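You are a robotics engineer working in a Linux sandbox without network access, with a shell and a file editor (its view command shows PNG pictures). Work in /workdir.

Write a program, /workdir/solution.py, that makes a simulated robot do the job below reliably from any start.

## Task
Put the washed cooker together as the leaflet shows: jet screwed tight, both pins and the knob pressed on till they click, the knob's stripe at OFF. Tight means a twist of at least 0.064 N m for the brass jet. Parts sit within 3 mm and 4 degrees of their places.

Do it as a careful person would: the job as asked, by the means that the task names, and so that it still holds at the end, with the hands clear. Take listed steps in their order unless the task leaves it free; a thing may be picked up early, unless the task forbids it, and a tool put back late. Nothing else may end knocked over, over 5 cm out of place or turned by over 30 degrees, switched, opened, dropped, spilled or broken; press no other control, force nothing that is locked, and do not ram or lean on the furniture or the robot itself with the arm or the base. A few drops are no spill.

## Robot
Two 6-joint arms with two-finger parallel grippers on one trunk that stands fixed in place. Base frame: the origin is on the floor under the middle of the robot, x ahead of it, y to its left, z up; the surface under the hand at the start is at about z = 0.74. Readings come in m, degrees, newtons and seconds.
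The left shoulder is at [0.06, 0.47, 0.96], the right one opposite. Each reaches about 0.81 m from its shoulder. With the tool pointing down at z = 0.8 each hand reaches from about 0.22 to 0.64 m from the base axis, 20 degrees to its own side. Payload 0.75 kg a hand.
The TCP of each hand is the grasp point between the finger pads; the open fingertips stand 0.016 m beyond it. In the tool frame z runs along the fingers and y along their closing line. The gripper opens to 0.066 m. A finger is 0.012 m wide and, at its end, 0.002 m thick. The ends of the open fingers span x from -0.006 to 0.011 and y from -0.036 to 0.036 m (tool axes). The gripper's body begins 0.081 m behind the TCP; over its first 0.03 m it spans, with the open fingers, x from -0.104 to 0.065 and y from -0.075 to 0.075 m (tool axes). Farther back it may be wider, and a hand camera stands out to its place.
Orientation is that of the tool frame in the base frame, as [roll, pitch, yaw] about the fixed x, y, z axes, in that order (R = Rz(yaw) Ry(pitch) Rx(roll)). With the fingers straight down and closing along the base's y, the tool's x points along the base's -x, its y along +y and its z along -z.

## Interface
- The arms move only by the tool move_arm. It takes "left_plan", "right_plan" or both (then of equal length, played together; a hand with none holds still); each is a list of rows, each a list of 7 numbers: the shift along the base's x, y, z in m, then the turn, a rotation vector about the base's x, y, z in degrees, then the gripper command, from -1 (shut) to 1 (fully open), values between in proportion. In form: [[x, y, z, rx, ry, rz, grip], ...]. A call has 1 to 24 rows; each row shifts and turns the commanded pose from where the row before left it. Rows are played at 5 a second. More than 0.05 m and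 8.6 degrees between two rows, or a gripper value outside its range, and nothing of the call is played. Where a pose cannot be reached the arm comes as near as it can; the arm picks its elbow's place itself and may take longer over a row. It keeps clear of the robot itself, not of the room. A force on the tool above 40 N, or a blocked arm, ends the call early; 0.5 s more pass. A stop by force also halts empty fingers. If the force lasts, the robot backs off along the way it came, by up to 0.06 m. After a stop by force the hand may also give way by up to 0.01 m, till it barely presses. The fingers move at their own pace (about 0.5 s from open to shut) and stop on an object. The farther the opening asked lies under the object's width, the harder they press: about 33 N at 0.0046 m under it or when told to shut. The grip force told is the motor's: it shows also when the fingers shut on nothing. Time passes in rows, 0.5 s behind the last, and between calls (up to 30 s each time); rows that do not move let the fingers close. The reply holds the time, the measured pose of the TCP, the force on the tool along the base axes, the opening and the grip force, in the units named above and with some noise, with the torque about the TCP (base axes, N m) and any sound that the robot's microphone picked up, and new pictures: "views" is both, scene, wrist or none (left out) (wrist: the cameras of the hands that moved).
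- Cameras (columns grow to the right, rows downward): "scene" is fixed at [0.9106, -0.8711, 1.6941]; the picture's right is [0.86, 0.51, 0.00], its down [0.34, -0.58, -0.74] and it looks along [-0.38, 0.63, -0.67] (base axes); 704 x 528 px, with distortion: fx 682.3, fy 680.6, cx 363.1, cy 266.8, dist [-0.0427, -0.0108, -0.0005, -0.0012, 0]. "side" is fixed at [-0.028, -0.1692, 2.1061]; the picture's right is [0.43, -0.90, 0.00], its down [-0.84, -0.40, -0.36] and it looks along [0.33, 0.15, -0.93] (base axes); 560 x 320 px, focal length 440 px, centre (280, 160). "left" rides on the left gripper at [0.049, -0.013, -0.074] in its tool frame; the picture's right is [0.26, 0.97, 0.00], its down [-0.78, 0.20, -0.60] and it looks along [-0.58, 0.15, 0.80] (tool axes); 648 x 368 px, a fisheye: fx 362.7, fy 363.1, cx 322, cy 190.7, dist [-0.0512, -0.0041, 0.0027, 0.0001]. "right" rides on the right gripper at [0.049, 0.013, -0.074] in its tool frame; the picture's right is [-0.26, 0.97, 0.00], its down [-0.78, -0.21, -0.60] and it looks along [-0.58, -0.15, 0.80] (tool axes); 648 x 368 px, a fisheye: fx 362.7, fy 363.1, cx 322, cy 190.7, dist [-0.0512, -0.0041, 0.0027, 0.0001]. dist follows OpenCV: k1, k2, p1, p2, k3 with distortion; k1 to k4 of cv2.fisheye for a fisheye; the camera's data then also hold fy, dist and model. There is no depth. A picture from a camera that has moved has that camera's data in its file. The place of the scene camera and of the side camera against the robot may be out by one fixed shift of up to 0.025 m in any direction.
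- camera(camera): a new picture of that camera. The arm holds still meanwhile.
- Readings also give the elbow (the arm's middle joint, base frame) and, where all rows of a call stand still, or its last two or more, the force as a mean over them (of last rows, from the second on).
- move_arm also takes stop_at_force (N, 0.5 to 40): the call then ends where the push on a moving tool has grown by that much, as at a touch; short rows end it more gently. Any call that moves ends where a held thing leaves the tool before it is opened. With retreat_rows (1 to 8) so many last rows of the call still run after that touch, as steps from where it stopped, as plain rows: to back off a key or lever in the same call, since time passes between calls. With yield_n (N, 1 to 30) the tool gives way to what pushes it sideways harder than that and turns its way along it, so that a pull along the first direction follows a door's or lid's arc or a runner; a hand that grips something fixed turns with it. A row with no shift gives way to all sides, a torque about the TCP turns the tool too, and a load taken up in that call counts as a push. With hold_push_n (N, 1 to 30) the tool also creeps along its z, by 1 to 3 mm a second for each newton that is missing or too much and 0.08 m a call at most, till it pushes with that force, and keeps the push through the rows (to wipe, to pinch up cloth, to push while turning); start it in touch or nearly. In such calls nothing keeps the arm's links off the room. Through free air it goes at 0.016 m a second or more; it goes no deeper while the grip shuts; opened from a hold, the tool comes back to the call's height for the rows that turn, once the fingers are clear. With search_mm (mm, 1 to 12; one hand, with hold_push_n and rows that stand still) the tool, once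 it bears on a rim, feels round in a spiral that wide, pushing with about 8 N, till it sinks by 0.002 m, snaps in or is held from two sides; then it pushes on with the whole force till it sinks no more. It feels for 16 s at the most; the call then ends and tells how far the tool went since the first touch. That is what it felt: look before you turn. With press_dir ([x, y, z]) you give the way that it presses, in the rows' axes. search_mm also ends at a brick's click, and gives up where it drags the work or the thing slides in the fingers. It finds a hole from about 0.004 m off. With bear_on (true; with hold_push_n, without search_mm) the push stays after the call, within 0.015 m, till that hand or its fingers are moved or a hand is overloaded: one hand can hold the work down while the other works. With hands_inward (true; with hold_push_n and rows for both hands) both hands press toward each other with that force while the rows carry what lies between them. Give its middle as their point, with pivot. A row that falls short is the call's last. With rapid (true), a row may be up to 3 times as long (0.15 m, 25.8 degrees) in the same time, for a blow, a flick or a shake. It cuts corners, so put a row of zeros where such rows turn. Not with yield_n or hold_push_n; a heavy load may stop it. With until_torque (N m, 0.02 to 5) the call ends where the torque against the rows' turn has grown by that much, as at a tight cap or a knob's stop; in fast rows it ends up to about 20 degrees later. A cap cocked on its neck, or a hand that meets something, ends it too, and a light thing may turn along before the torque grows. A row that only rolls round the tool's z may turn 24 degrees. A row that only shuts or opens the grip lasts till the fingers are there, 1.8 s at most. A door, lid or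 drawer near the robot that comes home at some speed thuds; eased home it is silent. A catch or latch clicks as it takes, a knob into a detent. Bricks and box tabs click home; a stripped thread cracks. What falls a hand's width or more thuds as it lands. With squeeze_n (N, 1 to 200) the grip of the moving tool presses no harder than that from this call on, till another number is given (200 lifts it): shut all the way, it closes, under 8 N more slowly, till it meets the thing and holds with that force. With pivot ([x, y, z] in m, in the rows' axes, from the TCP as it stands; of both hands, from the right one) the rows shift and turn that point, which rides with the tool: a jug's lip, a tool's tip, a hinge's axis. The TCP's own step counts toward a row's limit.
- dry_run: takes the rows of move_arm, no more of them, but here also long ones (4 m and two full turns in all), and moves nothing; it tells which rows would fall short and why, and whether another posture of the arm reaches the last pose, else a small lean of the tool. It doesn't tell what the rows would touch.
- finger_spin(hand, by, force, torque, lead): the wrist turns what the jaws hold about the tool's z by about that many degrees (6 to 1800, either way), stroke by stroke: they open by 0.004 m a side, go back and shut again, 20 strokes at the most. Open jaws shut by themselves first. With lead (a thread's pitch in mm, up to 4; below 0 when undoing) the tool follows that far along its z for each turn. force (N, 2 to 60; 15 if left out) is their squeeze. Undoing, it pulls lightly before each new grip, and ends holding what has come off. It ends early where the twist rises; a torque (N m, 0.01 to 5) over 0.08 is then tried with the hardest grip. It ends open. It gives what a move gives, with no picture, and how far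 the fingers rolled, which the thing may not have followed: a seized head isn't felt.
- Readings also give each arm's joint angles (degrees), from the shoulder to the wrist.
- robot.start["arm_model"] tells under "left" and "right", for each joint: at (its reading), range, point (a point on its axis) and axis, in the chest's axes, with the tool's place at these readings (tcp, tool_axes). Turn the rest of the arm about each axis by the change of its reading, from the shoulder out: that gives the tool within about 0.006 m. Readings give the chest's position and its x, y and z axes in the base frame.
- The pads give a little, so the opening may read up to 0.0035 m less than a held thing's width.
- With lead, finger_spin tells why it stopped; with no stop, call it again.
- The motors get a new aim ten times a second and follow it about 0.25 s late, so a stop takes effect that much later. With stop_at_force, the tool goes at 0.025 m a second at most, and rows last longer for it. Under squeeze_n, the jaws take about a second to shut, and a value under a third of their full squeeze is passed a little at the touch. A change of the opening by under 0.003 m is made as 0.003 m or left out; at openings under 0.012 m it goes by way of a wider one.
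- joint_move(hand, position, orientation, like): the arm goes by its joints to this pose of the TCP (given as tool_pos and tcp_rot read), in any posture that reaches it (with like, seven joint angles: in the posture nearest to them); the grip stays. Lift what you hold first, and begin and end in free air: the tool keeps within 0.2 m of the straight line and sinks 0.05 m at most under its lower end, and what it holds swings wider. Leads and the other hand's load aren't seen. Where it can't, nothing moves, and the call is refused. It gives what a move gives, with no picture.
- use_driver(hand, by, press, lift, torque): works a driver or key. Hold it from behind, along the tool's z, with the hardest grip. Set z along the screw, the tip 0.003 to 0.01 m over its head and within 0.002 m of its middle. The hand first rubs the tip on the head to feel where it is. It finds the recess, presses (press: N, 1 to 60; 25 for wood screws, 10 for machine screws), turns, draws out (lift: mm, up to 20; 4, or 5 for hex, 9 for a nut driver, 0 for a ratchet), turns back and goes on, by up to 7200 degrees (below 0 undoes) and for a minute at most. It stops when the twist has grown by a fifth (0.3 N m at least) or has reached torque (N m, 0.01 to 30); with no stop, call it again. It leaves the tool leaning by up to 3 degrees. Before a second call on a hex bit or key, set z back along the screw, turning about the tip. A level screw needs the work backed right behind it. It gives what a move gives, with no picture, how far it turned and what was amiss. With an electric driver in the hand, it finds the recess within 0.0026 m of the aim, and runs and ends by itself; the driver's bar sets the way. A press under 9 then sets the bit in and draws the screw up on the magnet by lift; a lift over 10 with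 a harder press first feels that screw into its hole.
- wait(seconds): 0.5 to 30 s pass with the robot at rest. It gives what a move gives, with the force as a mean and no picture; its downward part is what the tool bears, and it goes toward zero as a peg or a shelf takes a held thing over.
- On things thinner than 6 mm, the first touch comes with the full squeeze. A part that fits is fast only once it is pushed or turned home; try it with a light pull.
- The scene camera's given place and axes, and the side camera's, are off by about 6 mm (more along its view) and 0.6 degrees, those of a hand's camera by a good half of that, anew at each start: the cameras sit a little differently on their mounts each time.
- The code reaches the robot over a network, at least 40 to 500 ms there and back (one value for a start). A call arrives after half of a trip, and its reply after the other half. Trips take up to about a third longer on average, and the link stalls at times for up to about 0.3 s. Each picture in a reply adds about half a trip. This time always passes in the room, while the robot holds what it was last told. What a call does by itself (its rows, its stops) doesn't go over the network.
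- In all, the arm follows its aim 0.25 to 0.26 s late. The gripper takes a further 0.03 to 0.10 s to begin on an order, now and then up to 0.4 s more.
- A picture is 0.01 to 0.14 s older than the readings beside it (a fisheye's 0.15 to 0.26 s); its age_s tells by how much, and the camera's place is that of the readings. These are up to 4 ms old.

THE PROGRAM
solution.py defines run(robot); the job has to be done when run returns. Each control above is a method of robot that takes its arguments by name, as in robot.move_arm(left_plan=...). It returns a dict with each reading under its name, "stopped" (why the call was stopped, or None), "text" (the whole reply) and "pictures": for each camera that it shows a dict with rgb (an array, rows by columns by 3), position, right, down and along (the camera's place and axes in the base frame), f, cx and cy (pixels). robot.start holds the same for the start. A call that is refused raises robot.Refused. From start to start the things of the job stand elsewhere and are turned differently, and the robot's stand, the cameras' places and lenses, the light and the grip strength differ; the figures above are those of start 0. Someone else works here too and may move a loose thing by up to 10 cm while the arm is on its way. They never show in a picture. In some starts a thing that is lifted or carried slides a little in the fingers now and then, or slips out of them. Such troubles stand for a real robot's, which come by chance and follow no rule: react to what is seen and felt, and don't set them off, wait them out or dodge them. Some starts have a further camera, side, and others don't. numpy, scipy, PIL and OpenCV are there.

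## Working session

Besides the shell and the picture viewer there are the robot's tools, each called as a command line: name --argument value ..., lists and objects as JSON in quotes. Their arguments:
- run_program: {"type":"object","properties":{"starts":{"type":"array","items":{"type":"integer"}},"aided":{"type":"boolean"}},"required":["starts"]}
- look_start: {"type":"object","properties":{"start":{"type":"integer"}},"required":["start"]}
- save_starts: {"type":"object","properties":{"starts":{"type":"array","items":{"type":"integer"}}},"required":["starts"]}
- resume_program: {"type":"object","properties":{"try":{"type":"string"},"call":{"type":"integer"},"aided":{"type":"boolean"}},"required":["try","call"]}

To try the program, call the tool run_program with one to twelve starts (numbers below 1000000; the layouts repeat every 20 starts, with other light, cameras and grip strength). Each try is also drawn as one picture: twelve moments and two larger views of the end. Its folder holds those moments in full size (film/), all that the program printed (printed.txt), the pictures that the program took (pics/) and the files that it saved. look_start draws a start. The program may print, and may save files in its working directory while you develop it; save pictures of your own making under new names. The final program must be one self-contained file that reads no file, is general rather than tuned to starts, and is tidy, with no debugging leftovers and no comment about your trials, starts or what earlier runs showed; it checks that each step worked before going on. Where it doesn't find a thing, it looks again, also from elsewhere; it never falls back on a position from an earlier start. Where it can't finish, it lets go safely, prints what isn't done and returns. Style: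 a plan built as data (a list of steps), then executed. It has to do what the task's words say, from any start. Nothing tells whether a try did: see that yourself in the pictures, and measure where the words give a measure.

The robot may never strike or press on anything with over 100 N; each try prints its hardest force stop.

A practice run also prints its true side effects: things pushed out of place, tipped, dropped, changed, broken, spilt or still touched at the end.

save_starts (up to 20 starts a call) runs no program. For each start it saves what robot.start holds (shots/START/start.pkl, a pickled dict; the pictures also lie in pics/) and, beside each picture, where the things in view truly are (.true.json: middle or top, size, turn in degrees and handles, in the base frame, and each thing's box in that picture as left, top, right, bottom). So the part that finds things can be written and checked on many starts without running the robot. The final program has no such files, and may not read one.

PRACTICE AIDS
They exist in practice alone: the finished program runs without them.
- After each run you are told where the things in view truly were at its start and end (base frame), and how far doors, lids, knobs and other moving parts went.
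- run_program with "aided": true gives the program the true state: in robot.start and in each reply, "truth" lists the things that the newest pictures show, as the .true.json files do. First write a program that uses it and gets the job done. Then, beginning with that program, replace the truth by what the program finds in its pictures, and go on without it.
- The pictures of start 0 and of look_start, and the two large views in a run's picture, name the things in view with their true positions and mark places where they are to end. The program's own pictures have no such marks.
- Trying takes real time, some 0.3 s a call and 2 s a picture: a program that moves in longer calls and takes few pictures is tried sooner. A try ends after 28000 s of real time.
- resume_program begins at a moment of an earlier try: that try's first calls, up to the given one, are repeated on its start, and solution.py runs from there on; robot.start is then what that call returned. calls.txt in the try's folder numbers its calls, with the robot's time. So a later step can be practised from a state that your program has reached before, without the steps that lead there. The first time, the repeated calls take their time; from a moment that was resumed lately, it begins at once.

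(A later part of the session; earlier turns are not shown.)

```bash
cd /workdir; cat src/i_hand.py src/j_fit.py src/k_job.py
```

```text
# ---------------------------------------------------------------- a hand that carries

class Hand(Scout):
    """Picks parts up and carries them. held is the part's pose in the tool frame, facing the hand's azimuth at its goal."""

    def seat(self, part):
        """A part's pose on the finished cooker."""
        pose = self.cooker @ frame(part.seat)
        return upright(pose[:3, 3], self.azimuth(pose[:3, 3]) - part.turns[0]) if part.swing else pose

    def ways(self, part, pose, lean, things, swing=0):
        """The turns of the hand against a part in this pose that are within reach and clear, with their costs."""
        foot, points, found = pose[:3, 3], hand_points(part.opening), {}
        for turn in part.turns:
            azimuth = yaw_of(pose) + turn
            off = abs(wrap(azimuth - self.azimuth(foot)))
            grasps = [grasp_pose(part, foot, azimuth + more, lean) for more in {-swing, 0, swing}]
            if off < 145 and all(map(self.reaches, grasps)) and self.reaches(shifted(grasps[0], (part.entry + 15 * MM) * UP)):
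                room = min(clearance(carry(grasp, points), things) for grasp in grasps)
                if room > MM:
                    found[turn] = 0.15 * off + 3 * max(0, 8 - room / MM)
        return found

    def plan(self, part, start, goal, doubt=lambda azimuth: 0):
        """The easiest way to take a part from start to goal: its cost, the lean, and the hand's turn at each end."""
        best, things = (np.inf, None, None, None), self.things(part)
        for lean in range(0, 49, 3):
            places = self.ways(part, goal, lean, things, part.swing) if lean < best[0] else {}
            for first, cost in (self.ways(part, start, lean, things) if places else {}).items():
                cost += lean + doubt(yaw_of(start) + first)
                for last, more in places.items():
                    if cost + more < best[0] and (not part.period or (first - last) % part.period == 0):
                        best = cost + more, lean, first, last
        return best

    def doubt(self, view, part, failed):
        """Rates the azimuths for a grasp by the edges (a tray's rim) under low fingertips, and by failed grasps."""
        zone = lattice(2 * MM, 9 * MM, 8 * MM, 0) + [0, part.opening / 2 + 8 * MM, 8 * MM]
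        view.blockers = [(part.solids, self.places[part])]

        def doubt(azimuth):
            between = upright(self.places[part][:3, 3], azimuth) @ frame([part.ahead, part.aside, 0])
            clutter = max(view.clutter(carry(between, zone * [1, side, 1])) for side in (1, -1))
            return 60 * clutter * (part.tip < 10 * MM) + 30 * sum(abs(wrap(azimuth - old, 180)) < 25 for old in failed)
        return doubt

    def pick(self, view, part, lean, turn, failed):
        """Takes a part that the view has just shown, and lifts it. failed collects the azimuths of grasps that miss."""
        def grasp():
            return grasp_pose(part, self.places[part][:3, 3], yaw_of(self.places[part]) + turn, lean)

        self.grip, above = part.opening, (part.height - part.tip + 6 * MM) * UP
        self.travel(shifted(grasp(), above + 20 * MM * UP))
        self.settle(shifted(grasp(), above), 1 * MM)
        close, view.blockers = self.look(), []
        sigma = spread(3, 3, 2, 0.3, 0.3, 4 if part.period else 0)
        if fit_shape([close], part.solids, self.places[part], sigma).share < 0.4:
            raise Setback(f"the {part.name} has been moved")
        self.places[part] = fit_shape([view, close], part.solids, self.places[part], sigma).pose
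        failed.append(yaw_of(self.places[part]) + turn)
        if self.sink(grasp()) > 3 * MM:
            raise Setback(f"the fingers met something beside the {part.name}")
        self.set_grip(0, squeeze_n=200)
        self.rest(3)
        if not -5 * MM < self.opening - part.width < 2.5 * MM:
            raise Setback(f"the fingers missed the {part.name}")
        failed.pop()
        # The pads centre the part and turn it square to themselves.
        meant, shown = inverse(grasp()) @ self.places[part], inverse(self.tool) @ self.places[part]
        self.part, self.held = part, nudged(meant, gap(meant, shown) * [1, 0, 1, 0, 1, 0])
        self.origin = self.places.pop(part)[:3, 3], heading(self.tool[:3, 1]) - 90
        self.lift()
        self.move(self.raised(self.aim), step=12 * MM, linger=1)
        self.rest()
        self.see_held(self.look())

    def lift(self):
        """Takes the held part straight up, with a growing pull if it sits fast."""
        self.relax()
        height = self.tool[2, 3]
        self.rise(12 * MM)
        for force in range(2, 26, 3):
            if self.tool[2, 3] > height + 6 * MM:
                return
            self.rest(2, push=np.r_[force * UP, 0, 0, 0])
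        self.let_go()
        raise Setback("the part does not come off")

    def see_held(self, view):
        """Corrects the held part's pose by a picture, as it may have slid or swung between the pads."""
        part, tool, pose = self.part, view.tool, view.tool @ self.held
        if part.radius < part.width / 2 + 2 * MM:     # the fingers hide none of it
            view = View(view.picture, view.pose)
        swing = 4 if self.bumped else 1 if part.radius > 22 * MM else 0.2
        snug = hinged(pose, carry(tool, PAD), view.pose[:3, :3], tool[:3, :3]) * spread(0.7, 0.7, 0.3, 0.3, swing, 0.3)
        fit = fit_shape([view], part.solids, pose, snug)
        if fit.share < 0.65:
            loose = hinged(pose, carry(tool, PAD), np.eye(3), tool[:3, :3]) * spread(0.7, 0.7, 4, 0.5, 8, 1)
            starts = [nudged(pose, loose @ [0, 0, slid, 0, swung, 0]) for slid in range(-2, 2) for swung in range(-2, 3)]
            other = max((fit_shape([view], part.solids, pose, loose, start=start) for start in starts),
                        key=lambda fit: fit.share)
            fit = other if other.share > 1.25 * fit.share else fit
        if fit.share < 0.25:
            raise Setback(f"the {part.name} is not to be seen in the hand")
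        self.held, self.bumped = inverse(tool) @ fit.pose, False

    def over(self, foot, turned=0.0):
        """The tool's pose that holds the part with its foot at this point, as upright as the arm's reach allows."""
        grasp = inverse(self.held)
        facing = upright(foot, yaw_of(self.cooker) + self.facing + turned)
        poses = [facing @ frame(axes=about("y", -tilt) @ about("z", 90 - heading(grasp[:3, 1]))) @ grasp for tilt in range(0, 15, 2)]
        return next((pose for pose in poses if self.stretch(pose) < REACH + 6 * MM), poses[0])

    @property
    def foot(self):
        return (self.tool @ self.held)[:3, 3]

    def bring(self, at, height):
        """Carries the part to a height over a point of the cooker, and measures both anew; gives that point."""
        for _ in range(2):
            self.travel(self.over(carry(self.cooker, at) + height * UP))
            self.rest()
            view = self.look()
            self.see_held(view)
            view.blockers = [(self.part.solids, view.tool @ self.held)]
            if self.see_cooker(view):
                return carry(self.cooker, at)
            self.find_cooker()
        return carry(self.cooker, at)

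    def back_off(self, height):
        self.bumped = True
        self.relax()
        self.rise(height)

    def leave(self, part):
        """Opens the fingers and takes them straight up."""
        self.relax()
        self.set_grip(part.opening)
        self.rise(part.height - part.tip + 8 * MM)

    def let_go(self):
        part, self.part = self.part, None
        self.places[part] = upright(self.foot, yaw_of(self.tool @ self.held))
        self.leave(part)

    def put_back(self):
        """Sets the part down where it was taken from."""
        foot, azimuth = self.origin
        self.facing = azimuth - yaw_of(self.cooker)
        self.travel(self.over(foot + 15 * MM * UP))
        self.sink(self.over(foot), 3 * MM)
        self.let_go()

    def recover(self):
        """Gets clear after a setback. The hand keeps a part that it still holds."""
        lost = "left the tool" in self.reply["text"]
        self.relax()
        if self.part and (lost or self.opening < self.part.width - 5 * MM):
            self.places[self.part] = upright([*self.foot[:2], self.part.stands])
            self.part = None
        if not self.part:
            self.set_grip(min(max(self.grip, self.opening + 12 * MM), FULL_OPENING))
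        self.move(self.raised(self.aim), step=8 * MM)

    def inspect(self, part):
        """Looks from two sides at a part just fitted, and gives its pose on the cooker."""
        seat, views = self.seat(part), []
        self.grip = FULL_OPENING
        for aside in (-35, 35, 0, -18, 18):
            if len(views) < (3 if part.play < 1 else 2):
                views += self.look_at(carry(seat, [0, 0, part.height / 2]), 240 if part.radius > 50 * MM else 150, aside=aside)
        model = self.model(part)
        for view in views:
            view.blockers = [(part.solids, seat)]
            fit = fit_shape([view], model, self.cooker, spread(3, 3, 0.7, 0.2, 0.2, 0.7), CLOSE_SEARCH)
            view.pose, view.blockers = self.cooker @ inverse(fit.pose) @ view.pose, [(model, self.cooker)]
        sigma = hinged(seat, carry(seat, part.entry * UP) if part.play < 1 else seat[:3, 3], np.eye(3), np.eye(3))
        sigma *= spread(part.play, part.play, part.play, 5, 5, 5 if part.period else 0)
        return max((fit_shape(views, part.solids, seat, sigma, CLOSE_SEARCH, shifted(seat, high * UP))
                    for high in np.linspace(0, part.entry, 4)), key=lambda fit: fit.matched)


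# ---------------------------------------------------------------- ways of fitting a part

# Where to aim a part in turn (mm outward and to the left). A leaning hand slides outward on what it meets.
NUDGES = np.array([(-0.4, 0, 0), (-1.4, 0, 0), (0.8, 0, 0), (-0.4, 1.2, 0), (-0.4, -1.2, 0)]) * MM
DAB = 4.5 * MM            # how far below its first touch a part is aimed
JET_FLATS = 13.2 * MM     # the fingers stand closer than this only on the jet's flats


def lower(hand, at, entry):
    """Sets the held part down on a point of the cooker, trying beside it if the part stays high."""
    for nudge in NUDGES:
        foot = hand.bring(at, entry + 12 * MM)
        aim = foot + about("z", hand.azimuth(foot)) @ nudge
        hand.settle(hand.over(aim + (entry + 3 * MM) * UP), 0.8 * MM)
        height = hand.sink(hand.over(aim), beyond=2 * MM)
        if height < 3 * MM:
            hand.let_go()
            return
        hand.back_off(entry + 8 * MM - height)
    raise Setback(f"the {hand.part.name} does not go down")


def dab(hand, point):
    """Swoops the held part's foot onto a point and bears on it. Gives where the foot ends: out, left, up."""
    axes = about("z", hand.azimuth(point))
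    hand.swoop(hand.over(point + 0.3 * MM * UP), hand.over(point - DAB * UP))
    if flat(hand.foot - point) < 2.2 * MM:
        hand.rest(3, push=np.r_[-4 * UP, 0, 0, 0])
    return axes.T @ (hand.foot - point)


def clicked(hand):
    return "snap" in hand.heard or "click" in hand.heard


def land(hand, part):
    """Gets the held part to sink into its narrow mate, searching round the spot while it stays on the rim."""
    grid = lattice(0.25, 3, 3, 0)
    belief = np.exp(-(((grid + [0.25, 0, 0]) / [1, 0.7, 1]) ** 2).sum(1) / 2)
    catches = np.exp(-((grid[:, None] - grid) ** 2).sum(2) / 0.9 ** 2)
    for attempt in range(12):
        mouth = hand.bring(part.seat, part.entry + 15 * MM) + part.entry * UP
        hand.settle(hand.over(mouth + 3 * MM * UP), 0.9 * MM, 1 if attempt else 3)
        axes, aim = about("z", hand.azimuth(mouth)), grid[(catches @ belief).argmax()] * MM
        hand.heard = ""
        miss = dab(hand, mouth + axes @ aim) + aim
        if miss[2] < -2.2 * MM or clicked(hand):
            return
        for slid in (0, 1):
            belief *= 1 - 0.7 * np.exp(-(np.linalg.norm((grid - miss / MM + [slid, 0, 0])[:, :2], axis=1) / 0.9) ** 4)
        hand.back_off(8 * MM)
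    raise Setback(f"the {part.name} does not find its seat")


def set_down(hand, part):
    lower(hand, part.seat, part.entry)


def press_on(hand, part):
    """Sets the part into its mate and pushes, harder and harder, till it clicks."""
    land(hand, part)
    hand.play(hand.route([shifted(hand.aim, (DAB - part.entry) * UP)], 2 * MM), hand.push)
    height = hand.foot[2]
    for force in range(6, 34, 3):
        if clicked(hand):
            hand.let_go()
            return
        if hand.foot[2] < height - part.entry - 2 * MM:
            break
        hand.rest(2, push=np.r_[-force * UP, 0, 0, 0])
    hand.back_off(part.entry + 5 * MM)
    raise Setback(f"the {part.name} does not click")


def reach_for(hand, part, seat):
    """Brings the open fingers round a part on the cooker. Gives the tool's pose for each turn from there."""
    things = hand.things(part)
    options = [(lean + cost, lean, turn) for lean in range(0, 49, 3)
               for turn, cost in hand.ways(part, seat, lean, things, part.swing).items()
               if abs(wrap(yaw_of(seat) + turn - hand.azimuth(seat[:3, 3]))) < 25]
    if not options:
        raise Setback(f"the {part.name} is out of reach")
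    _, lean, turn = min(options)

    def grasp(more):
        return grasp_pose(part, seat[:3, 3], yaw_of(seat) + turn + more, lean)

    hand.grip, above = part.opening, (part.height - part.tip + 4 * MM) * UP
    hand.travel(shifted(grasp(0), above + 15 * MM * UP))
    hand.rest()
    hand.see_cooker(hand.look())
    seat = shifted(seat, (hand.seat(part)[:3, 3] - seat[:3, 3]) * [1, 1, 0])
    hand.settle(shifted(grasp(0), above), 0.8 * MM)
    if hand.sink(grasp(0)) > 3 * MM:
        raise Setback(f"the fingers met something beside the {part.name}")
    return grasp


def straighten(hand, part):
    """A pin has play in its socket and stays as it is left. A pinch sets it upright along the fingers' closing line."""
    reach_for(hand, part, hand.seat(part))
    hand.relax()
    hand.set_grip(0, squeeze_n=200)
    hand.rest(2)
    hand.leave(part)


def thread_on(hand, part):
    """Sets the jet on its stud and turns it into the thread."""
    land(hand, part)
    foot = hand.foot
    hand.move(*[hand.over(foot - 1.5 * MM * UP, turn) for turn in np.linspace(0, -part.swing, 6)[1:]])
    hand.let_go()


def stroke(hand, grasp, squeeze, step):
    """One stroke on the jet, begun on its flats. Tells whether it stood fast: its corners then wedge the fingers apart."""
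    def arc(first, last):
        return [grasp(turn) for turn in np.linspace(first, last, 2 + int(abs(last - first) / 7))[1:]]

    now = wrap(heading(hand.aim[:3, 1]) - heading(grasp(0)[:3, 1]))
    for first in JET.swing - np.arange(0, 60, 15):
        hand.grip = 22 * MM
        hand.play([hand.goal] * 2 + hand.route(arc(now, first), 25 * MM))
        hand.set_grip(0, squeeze_n=squeeze)
        now, flats = first, hand.opening
        if flats < JET_FLATS:
            break
    last = max(min(first - 32, JET.swing - 64), -JET.swing)
    for turn in np.linspace(first, last, 1 + int(np.ceil((first - last) / step)))[1:]:
        hand.move(*arc(now, turn))
        now = turn
        if hand.opening > flats + 0.7 * MM:
            return True
    return False


def tighten(hand, part):
    """Runs the jet down with a light grip, and tightens it with a firmer one."""
    grasp = reach_for(hand, part, shifted(hand.seat(part), 3 * MM * UP))
    for _ in range(50):
        if stroke(hand, grasp, 10, 22) and stroke(hand, grasp, 22, 6):
            hand.leave(part)
            return
    raise Setback(f"the {part.name} does not get tight")


# ---------------------------------------------------------------- the job

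Step = namedtuple("Step", "action part tilt hands", defaults=(4, None))
# The leaflet's steps. tilt is what a step may leave; hands take turns at a part that is on the cooker already.
PLAN = [
    Step(thread_on, JET),
    Step(tighten, JET, hands=["right"]),
    Step(set_down, TUBE),
    Step(press_on, SENSOR, tilt=15),
    Step(press_on, SPARK, tilt=15),
    Step(straighten, SENSOR, hands=["right", "left"]),
    Step(straighten, SPARK, hands=["right", "left"]),
    Step(set_down, HEAD),
    Step(set_down, CROWN),
    Step(set_down, CAP),
    Step(set_down, RING),
    Step(set_down, COLLAR),
    Step(press_on, KNOB),
    Step(set_down, SUPPORT)]
# Free spots on the cooker's top, where a small part can change hands.
STOPS = np.array([(-135, 0, 0), (-135, 60, 0), (-80, 105, 0), (70, 105, 0)]) * MM
ATTEMPTS = 5


class Job:
    def __init__(self, robot):
        self.fitted, self.busy = {}, None
        self.hands = {side: Hand(robot, side, self.fitted) for side in ("right", "left")}
        self.sides = {part: part.side for part in PARTS}
        self.failed = {part: [] for part in PARTS}

    def use(self, side):
        """The hand of this side, with the other out of its way."""
        hand = self.hands[side]
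        if hand is not self.busy:
            self.hands["left" if side == "right" else "right"].park()
            self.busy = hand
            if hand.cooker is None:
                hand.calibrate()
            else:
                hand.find_cooker()
        return hand

    def prepare(self):
        for side in ("left", "right"):
            self.use(side).survey([part for part in PARTS if part.side == side])

    def relay(self, giver, part, doubt, limit):
        """The best way to the seat with a stop on the cooker's top: the plan to that stop, the stop, the next hand."""
        best = None
        for stop in (upright(at, yaw) for at in STOPS for yaw in range(0, part.period or 1, 30)):
            for taker in self.hands.values():
                onward = 15 + taker.plan(part, taker.cooker @ stop, taker.seat(part))[0]
                if onward < limit:
                    plan = giver.plan(part, giver.places[part], giver.cooker @ stop, doubt)
                    if plan[0] / 2 + onward < limit:
                        best, limit = (plan, stop, taker), plan[0] / 2 + onward
        return best

    def fetch(self, part):
        """Gets a part into a hand that can fit it."""
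        hand = self.use(self.sides[part])
        while hand.part is not part:
            view = hand.find(part)
            doubt, goal = hand.doubt(view, part, self.failed[part]), hand.seat(part)
            plan, relay = hand.plan(part, hand.places[part], goal, doubt), None
            if part in (COLLAR, KNOB) and plan[0] > 45 and hand.places[part][2, 3] < COOKER_TOP - 30 * MM:
                relay = self.relay(hand, part, doubt, plan[0])
            if relay:
                plan, stop, taker = relay
                goal = hand.cooker @ stop
            _, lean, first, last = plan
            if lean is None:
                raise Setback(f"the {part.name} is out of reach")
            hand.facing = yaw_of(goal) + last - yaw_of(hand.cooker)
            hand.pick(view, part, lean, first, self.failed[part])
            if relay:
                lower(hand, stop[:3, 3], 2 * MM)
                del hand.places[part]
                self.sides[part], hand = taker.side, self.use(taker.side)
                hand.places[part] = hand.cooker @ stop
        return hand

    def check(self, hand, part, tilt, strictness):
        """Takes a part as fitted if the pictures show it in its seat."""
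        seat, fit = hand.seat(part), hand.inspect(part)
        off = gap(seat, fit.pose)
        turned = abs(wrap(yaw_of(fit.pose) - yaw_of(seat), part.period)) if part.period and not part.swing else 0
        spare = 4 * MM * (part is JET and part not in self.fitted)
        if fit.share < 0.35:
            raise Setback(f"the {part.name} is not to be seen in its seat")
        if max(flat(off), off[2] - spare) > 3 * MM * strictness or max(tilt_of(fit.pose), turned) > tilt * strictness:
            hand.places[part] = upright(fit.pose[:3, 3], yaw_of(fit.pose))
            raise Setback(f"the {part.name} sits askew")
        self.fitted[part] = part.seat
        hand.places.pop(part, None)

    def step(self, action, part, tilt, hands):
        for attempt in range(ATTEMPTS):
            try:
                hand = self.use(hands[attempt % len(hands)]) if hands else self.fetch(part)
                action(hand, part)
                self.check(hand, part, tilt, min(0.85 + 0.05 * attempt, 1))
                return
            except Setback as setback:
                print(f"{part.name}: {setback}")
                self.busy.recover()
        raise Setback(f"the {part.name} could not be fitted")

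    def finish(self):
        """Lets go of anything still held and takes the hands clear."""
        for hand in self.hands.values():
            if hand.part:
                hand.put_back()
            hand.park()


def run(robot):
    job = Job(robot)
    try:
        job.prepare()
        for step in PLAN:
            job.step(*step)
    except Setback as setback:
        print(f"Stopped: {setback}.")
    job.finish()
    missing = [part.name for part in PARTS if part not in job.fitted]
    print("Not fitted: " + ", ".join(missing) + "." if missing else "The cooker is put together.")
```

```bash
cd /workdir; cat dev/dev.sh dev/build.sh dev/spy.py dev/ed.py; ls runs | tail -8; ls runs/034_start2 | head -30
```

```text
#!/bin/bash
# dev.sh [until] [run step]: builds solution.py with logging
cd /workdir; cp dev/spy.py /tmp/x.py; [ -n "$EXTRA" ] && cat $EXTRA >> /tmp/x.py
echo "UNTIL='$1'" >> /tmp/x.py
if [ -n "$2" ]; then echo "RESUME=('$2','$3')" >> /tmp/x.py; grep "STEP $3" runs/$2/log.txt; else echo "RESUME=None" >> /tmp/x.py; fi
dev/build.sh /tmp/x.py
#!/bin/bash
# build.sh [experiment file]: concatenates src/*.py (and the experiment, whose run() wins) into solution.py
cd /workdir; cat src/*.py $1 > solution.py; python3 -m py_compile solution.py && wc -l solution.py


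# ================= development logging (never part of the final file)
import pickle, time, traceback, glob as _glob, os as _os
np.set_printoptions(suppress=True, linewidth=220, precision=1)
SHORT={'spare cooker body':'body','mixing tube':'tube','burner head':'head','brass burner crown':'crown','burner cap':'cap','drip ring':'ring','spare pan support':'supp','knob collar':'collar','brass jet':'jet','spare cooker knob':'knob','spark pin':'spark','flame sensor':'sensor','pin block':'block','pan support tray':'trayL','burner tray':'trayR','cooker leaflet':'leaf'}
NAME={'jet':JET,'tube':TUBE,'sensor':SENSOR,'spark':SPARK,'head':HEAD,'crown':CROWN,'cap':CAP,'ring':RING,'collar':COLLAR,'knob':KNOB,'supp':SUPPORT}
KEY={p:n for n,p in NAME.items()}
TRUTH={}; LOG=[]; _f=open('log.txt','w'); _t0=time.time(); _R=[None]; _TAG=['']
def log(*a): print(f'[{_R[0].n}]',*a,file=_f,flush=True)
def note(reply):
    for t in reply.get('truth',[]) or []: TRUTH[SHORT.get(t['name'],t['name'])]=t
class Spy:
    def __init__(s,r): s.r=r; s.start=r.start; s.Refused=r.Refused; s.n=0; note(r.start); _R[0]=s
    def __getattr__(s,k):
        def f(**kw):
            out=getattr(s.r,k)(**kw); s.n+=1; note(out); s.last=out
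            if out.get('stopped'): log('   STOP',out['stopped'])
            if out.get('heard'): log('   HEARD',out['heard'])
            if 'out of reach' in out['text']: log('   SHORT',[l for l in out['text'].split('\n') if 'out of reach' in l])
            return out
        return f
def mm(g): return np.r_[g[:3]*1e3,g[3:]/DEG]
def tcooker():
    t=TRUTH['body']; return upright([*t['centre'][:2],COOKER_TOP],t['yaw']+90)@frame([24.7*MM,0,0])
def own(arm,part):
    t=TRUTH[KEY[part]]; return arm.cooker@inverse(tcooker())@upright([*t['centre'][:2],t['foot_top_z'][0]],t['yaw']+90)
def terr(arm,part,pose):
    if KEY[part] not in TRUTH or 'body' not in TRUTH: return ''
    o=own(arm,part); return f"T-err {(pose[:3,3]-o[:3,3])*1e3}"+(f" yaw {wrap(yaw_of(pose)-yaw_of(o),part.period):.0f}" if part.period else '')+f" Ttilt {TRUTH[KEY[part]]['tilt']}"
def rel(part):
    if KEY[part] not in TRUTH or 'body' not in TRUTH: return ''
    t=TRUTH[KEY[part]]; p=carry(inverse(tcooker()),[*t['centre'][:2],t['foot_top_z'][0]])
    return f"T-seat {(p-part.seat)*1e3} yaw {wrap(t['yaw']-TRUTH['body']['yaw']):.0f} Ttilt {t['tilt']}"
def hook(owner,name,after=None,before=None):
    old=getattr(owner,name) if owner else globals()[name]
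    def new(*a,**k):
        tag=_TAG[0]; _TAG[0]=name if name not in('look','look_at','settle','sink','dab','read','rest') else tag
        try:
            b=before(*a,**k) if before else None
            r=old(*a,**k)
        finally: _TAG[0]=tag
        if after: after(r,b,*a,**k)
        return r
    if owner: setattr(owner,name,new)
    else: globals()[name]=new
def _look(v,b,h):
    LOG.append(dict(n=_R[0].n,tag=_TAG[0],side=h.side,pic={k:x for k,x in v.picture.items() if k!='truth'},joints=v.joints,tool=v.tool,pose=v.pose,open=v.opening,truth=dict(TRUTH),cooker=h.cooker,part=KEY.get(h.part),held=h.held,step=_STEP[0],
        places={KEY[p]:x for p,x in h.places.items()},fitted=[KEY[p] for p in h.fitted]))
_STEP=['']
hook(Arm,'look',_look)
hook(Scout,'calibrate',lambda r,b,h: log(h.side,'calibrated',h.errors[:9]/DEG,h.errors[9:12]*1e3,h.errors[12:]/DEG,'cooker',h.cooker[:2,3]*1e3,round(yaw_of(h.cooker),1)))
hook(Scout,'survey',lambda r,b,h,parts,*a: [log('  survey',KEY[p],(h.places[p][:3,3]*1e3,terr(h,p,h.places[p])) if p in h.places else 'NONE') for p in parts])
hook(Scout,'find',lambda r,b,h,p: log('  found',h.side,h.places[p][:3,3]*1e3,terr(h,p,h.places[p]),'looks',len(LOG)-b),lambda h,p:len(LOG))
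hook(Scout,'find_cooker',lambda r,b,h: log('  find_cooker',h.side,mm(gap(b,h.cooker))),lambda h:h.cooker)
_FIT=[None]
def _lastfit(r,b,*a,**k): _FIT[0]=r; _FITS.append(r)
_FITS=[]
hook(None,'fit_shape',_lastfit)
def shares(b): return ' '.join(f'{f.matched:.0f}/{f.share:.2f}' for f in _FITS[b:][:3])
def nf(*a,**k): del _FITS[:]; return 0
hook(Scout,'see_cooker',lambda r,b,h,*a: log('  see_cooker',r,mm(gap(b,h.cooker)),shares(0)),lambda h,*a:(nf(),h.cooker)[1])
hook(Hand,'pick',None,lambda h,v,p,lean,turn,failed: log('  pick lean',lean,'azimuth',round(wrap(yaw_of(h.places[p])+turn)),'radial',round(h.azimuth(h.places[p][:3,3])),'facing',round(wrap(h.facing+yaw_of(h.cooker))),'radial',round(h.azimuth(h.seat(p)[:3,3]))) or nf())
def _held0(h,v):
    s=shares(0) if _TAG[0]=='x' else ''; nf(); return h.held
hook(Hand,'see_held',lambda r,b,h,v: log('  held',mm(gap(b,h.held)),shares(0),len(_FITS),'open',round(h.opening*1e3,1),terr(h,h.part,v.tool@h.held)),_held0)
hook(Arm,'sink',lambda r,b,h,pose,*a,**k: log('  sink',mm(gap(pose,h.tool)),'F',h.reply[h.side+'_contact_force'],shares(0) if not h.part else rel(h.part)))
hook(Arm,'settle',lambda r,b,h,pose,*a,**k: log('  settle',_R[0].n-b,mm(gap(pose,h.tool))),lambda *a,**k:_R[0].n)
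hook(None,'dab',lambda r,b,h,point: log('  dab at',about('z',h.azimuth(point)).T@(point-h.seat(h.part)[:3,3])*1e3,'->',r*1e3,rel(h.part)))
hook(Hand,'let_go',None,lambda h:log('  before let go',about('z',h.azimuth(h.foot)).T@(h.foot-h.seat(h.part)[:3,3])*1e3,'push',h.push[2]))
hook(Hand,'leave',lambda r,b,h,p: log('  left',b,'->',rel(p)),lambda h,p:rel(p))
def _rest(r,b,h,*a,**k):
    if k.get('push') is not None and h.part: log('    push',h.push[2],about('z',h.azimuth(h.foot)).T@(h.foot-h.seat(h.part)[:3,3])*1e3,'rot',about('z',h.azimuth(h.foot)).T@gap(h.aim,h.tool)[3:]/DEG,'F',h.reply[h.side+'_contact_force'],rel(h.part))
hook(Arm,'rest',_rest)
_OP=[]
hook(Arm,'read',lambda r,b,h,reply:_OP.append((h.opening*1e3,reply[h.side+'_torque'][2])))
def _tw0(*a): del _OP[:]; return TRUTH.get('jet',{}).get('yaw',0)
hook(None,'stroke',lambda r,b,h,grasp,sq,step: log('  stroke',sq,r,np.array(_OP)[1:,0],'T',np.round(np.array(_OP)[1:,1]*100).astype(int),'turned',wrap(TRUTH.get('jet',{}).get('yaw',0)-b),rel(JET)),_tw0)
def _insp(r,b,h,p):
    g=gap(h.seat(p),r.pose); log('  inspect',h.cooker[:3,:3].T@g[:3]*1e3,h.cooker[:3,:3].T@g[3:]/DEG,f'{r.matched:.0f}/{r.share:.2f}','cooker',shares(0)[:15],'|',rel(p))
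hook(Hand,'inspect',_insp,nf)
hook(Hand,'recover',None,lambda h: log('  RECOVER',traceback.format_exc().strip().split('\n')[-1]))
hook(Job,'relay',lambda r,b,*a: log('  relay',None if r is None else (r[0],r[1][:3,3]*1e3,round(yaw_of(r[1])),r[2].side),'limit',a[-1],f'{time.time()-b:.0f}s'),lambda *a:time.time())
def _pack(job):
    def k(d): return {KEY[p]:x for p,x in d.items()}
    hands={s:{**{a:b for a,b in h.__dict__.items() if a not in('robot','fitted','places','part','chain')},'chain':h.chain.__dict__,'places':k(h.places),'part':KEY.get(h.part)} for s,h in job.hands.items()}
    return _R[0].n,hands,k(job.fitted),job.busy.side,k(job.sides),dict(TRUTH)
def key(step): return KEY[step[1]]+({'tighten':'T','straighten':'S','review':'R'}.get(step[0].__name__,''))
def _step0(job,*step):
    _STEP[0]=key(step); log('STEP',_STEP[0],f'{time.time()-_t0:.0f}s'); pickle.dump(_pack(job),open(f'cp_{_STEP[0]}.pkl','wb')); pickle.dump(LOG,open('log.pkl','wb'))
hook(Job,'step',None,_step0)
_run=run
def run(robot):
    robot=Spy(robot)
    try:
        if RESUME:
            n,hands,fitted,busy,sides,T=pickle.load(open(f'/workdir/runs/{RESUME[0]}/cp_{RESUME[1]}.pkl','rb')); robot.n=n; TRUTH.update(T)
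            def k(d): return {NAME[p]:x for p,x in d.items()}
            job=Job.__new__(Job); job.fitted=k(fitted); job.sides=k(sides); job.failed={p:[] for p in PARTS}; job.hands={}
            for s,d in hands.items():
                h=job.hands[s]=Hand.__new__(Hand); h.__dict__.update(d); h.robot=robot; h.fitted=job.fitted; h.places=k(d['places']); h.part=NAME.get(d['part']); h.chain=Chain.__new__(Chain); h.chain.__dict__.update(d['chain'])
            job.busy=job.hands[busy]
            for step in PLAN[[key(s) for s in PLAN].index(RESUME[1]):]:
                job.step(*step)
                if key(step)==UNTIL: break
            else: job.finish()
        elif UNTIL:
            job=Job(robot); job.prepare()
            for step in PLAN:
                job.step(*step)
                if key(step)==UNTIL: break
        else: _run(robot)
    except Exception:
        log('CRASH',traceback.format_exc()); print(traceback.format_exc()[-120:])
    finally:
        log('END',f'{time.time()-_t0:.0f}s'); pickle.dump(LOG,open('log.pkl','wb'))
def sub(fn,a,b,cnt=1):
    fn=fn if fn.startswith('/') else __import__('glob').glob('/workdir/src/'+fn+'*')[0]
    s=open(fn).read(); assert a in s,(fn,a); open(fn,'w').write(s.replace(a,b,cnt))
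032_start3
032_start4
032_start6
032_start7
033_start1
034_start1
034_start2
034_start3
calls.txt
cp_cap.pkl
cp_collar.pkl
cp_crown.pkl
cp_head.pkl
cp_jet.pkl
cp_jetT.pkl
cp_knob.pkl
cp_ring.pkl
cp_sensor.pkl
cp_sensorS.pkl
cp_spark.pkl
cp_sparkS.pkl
cp_supp.pkl
cp_tube.pkl
film
film.png
log.pkl
log.txt
pics
printed.txt
solution.py
```

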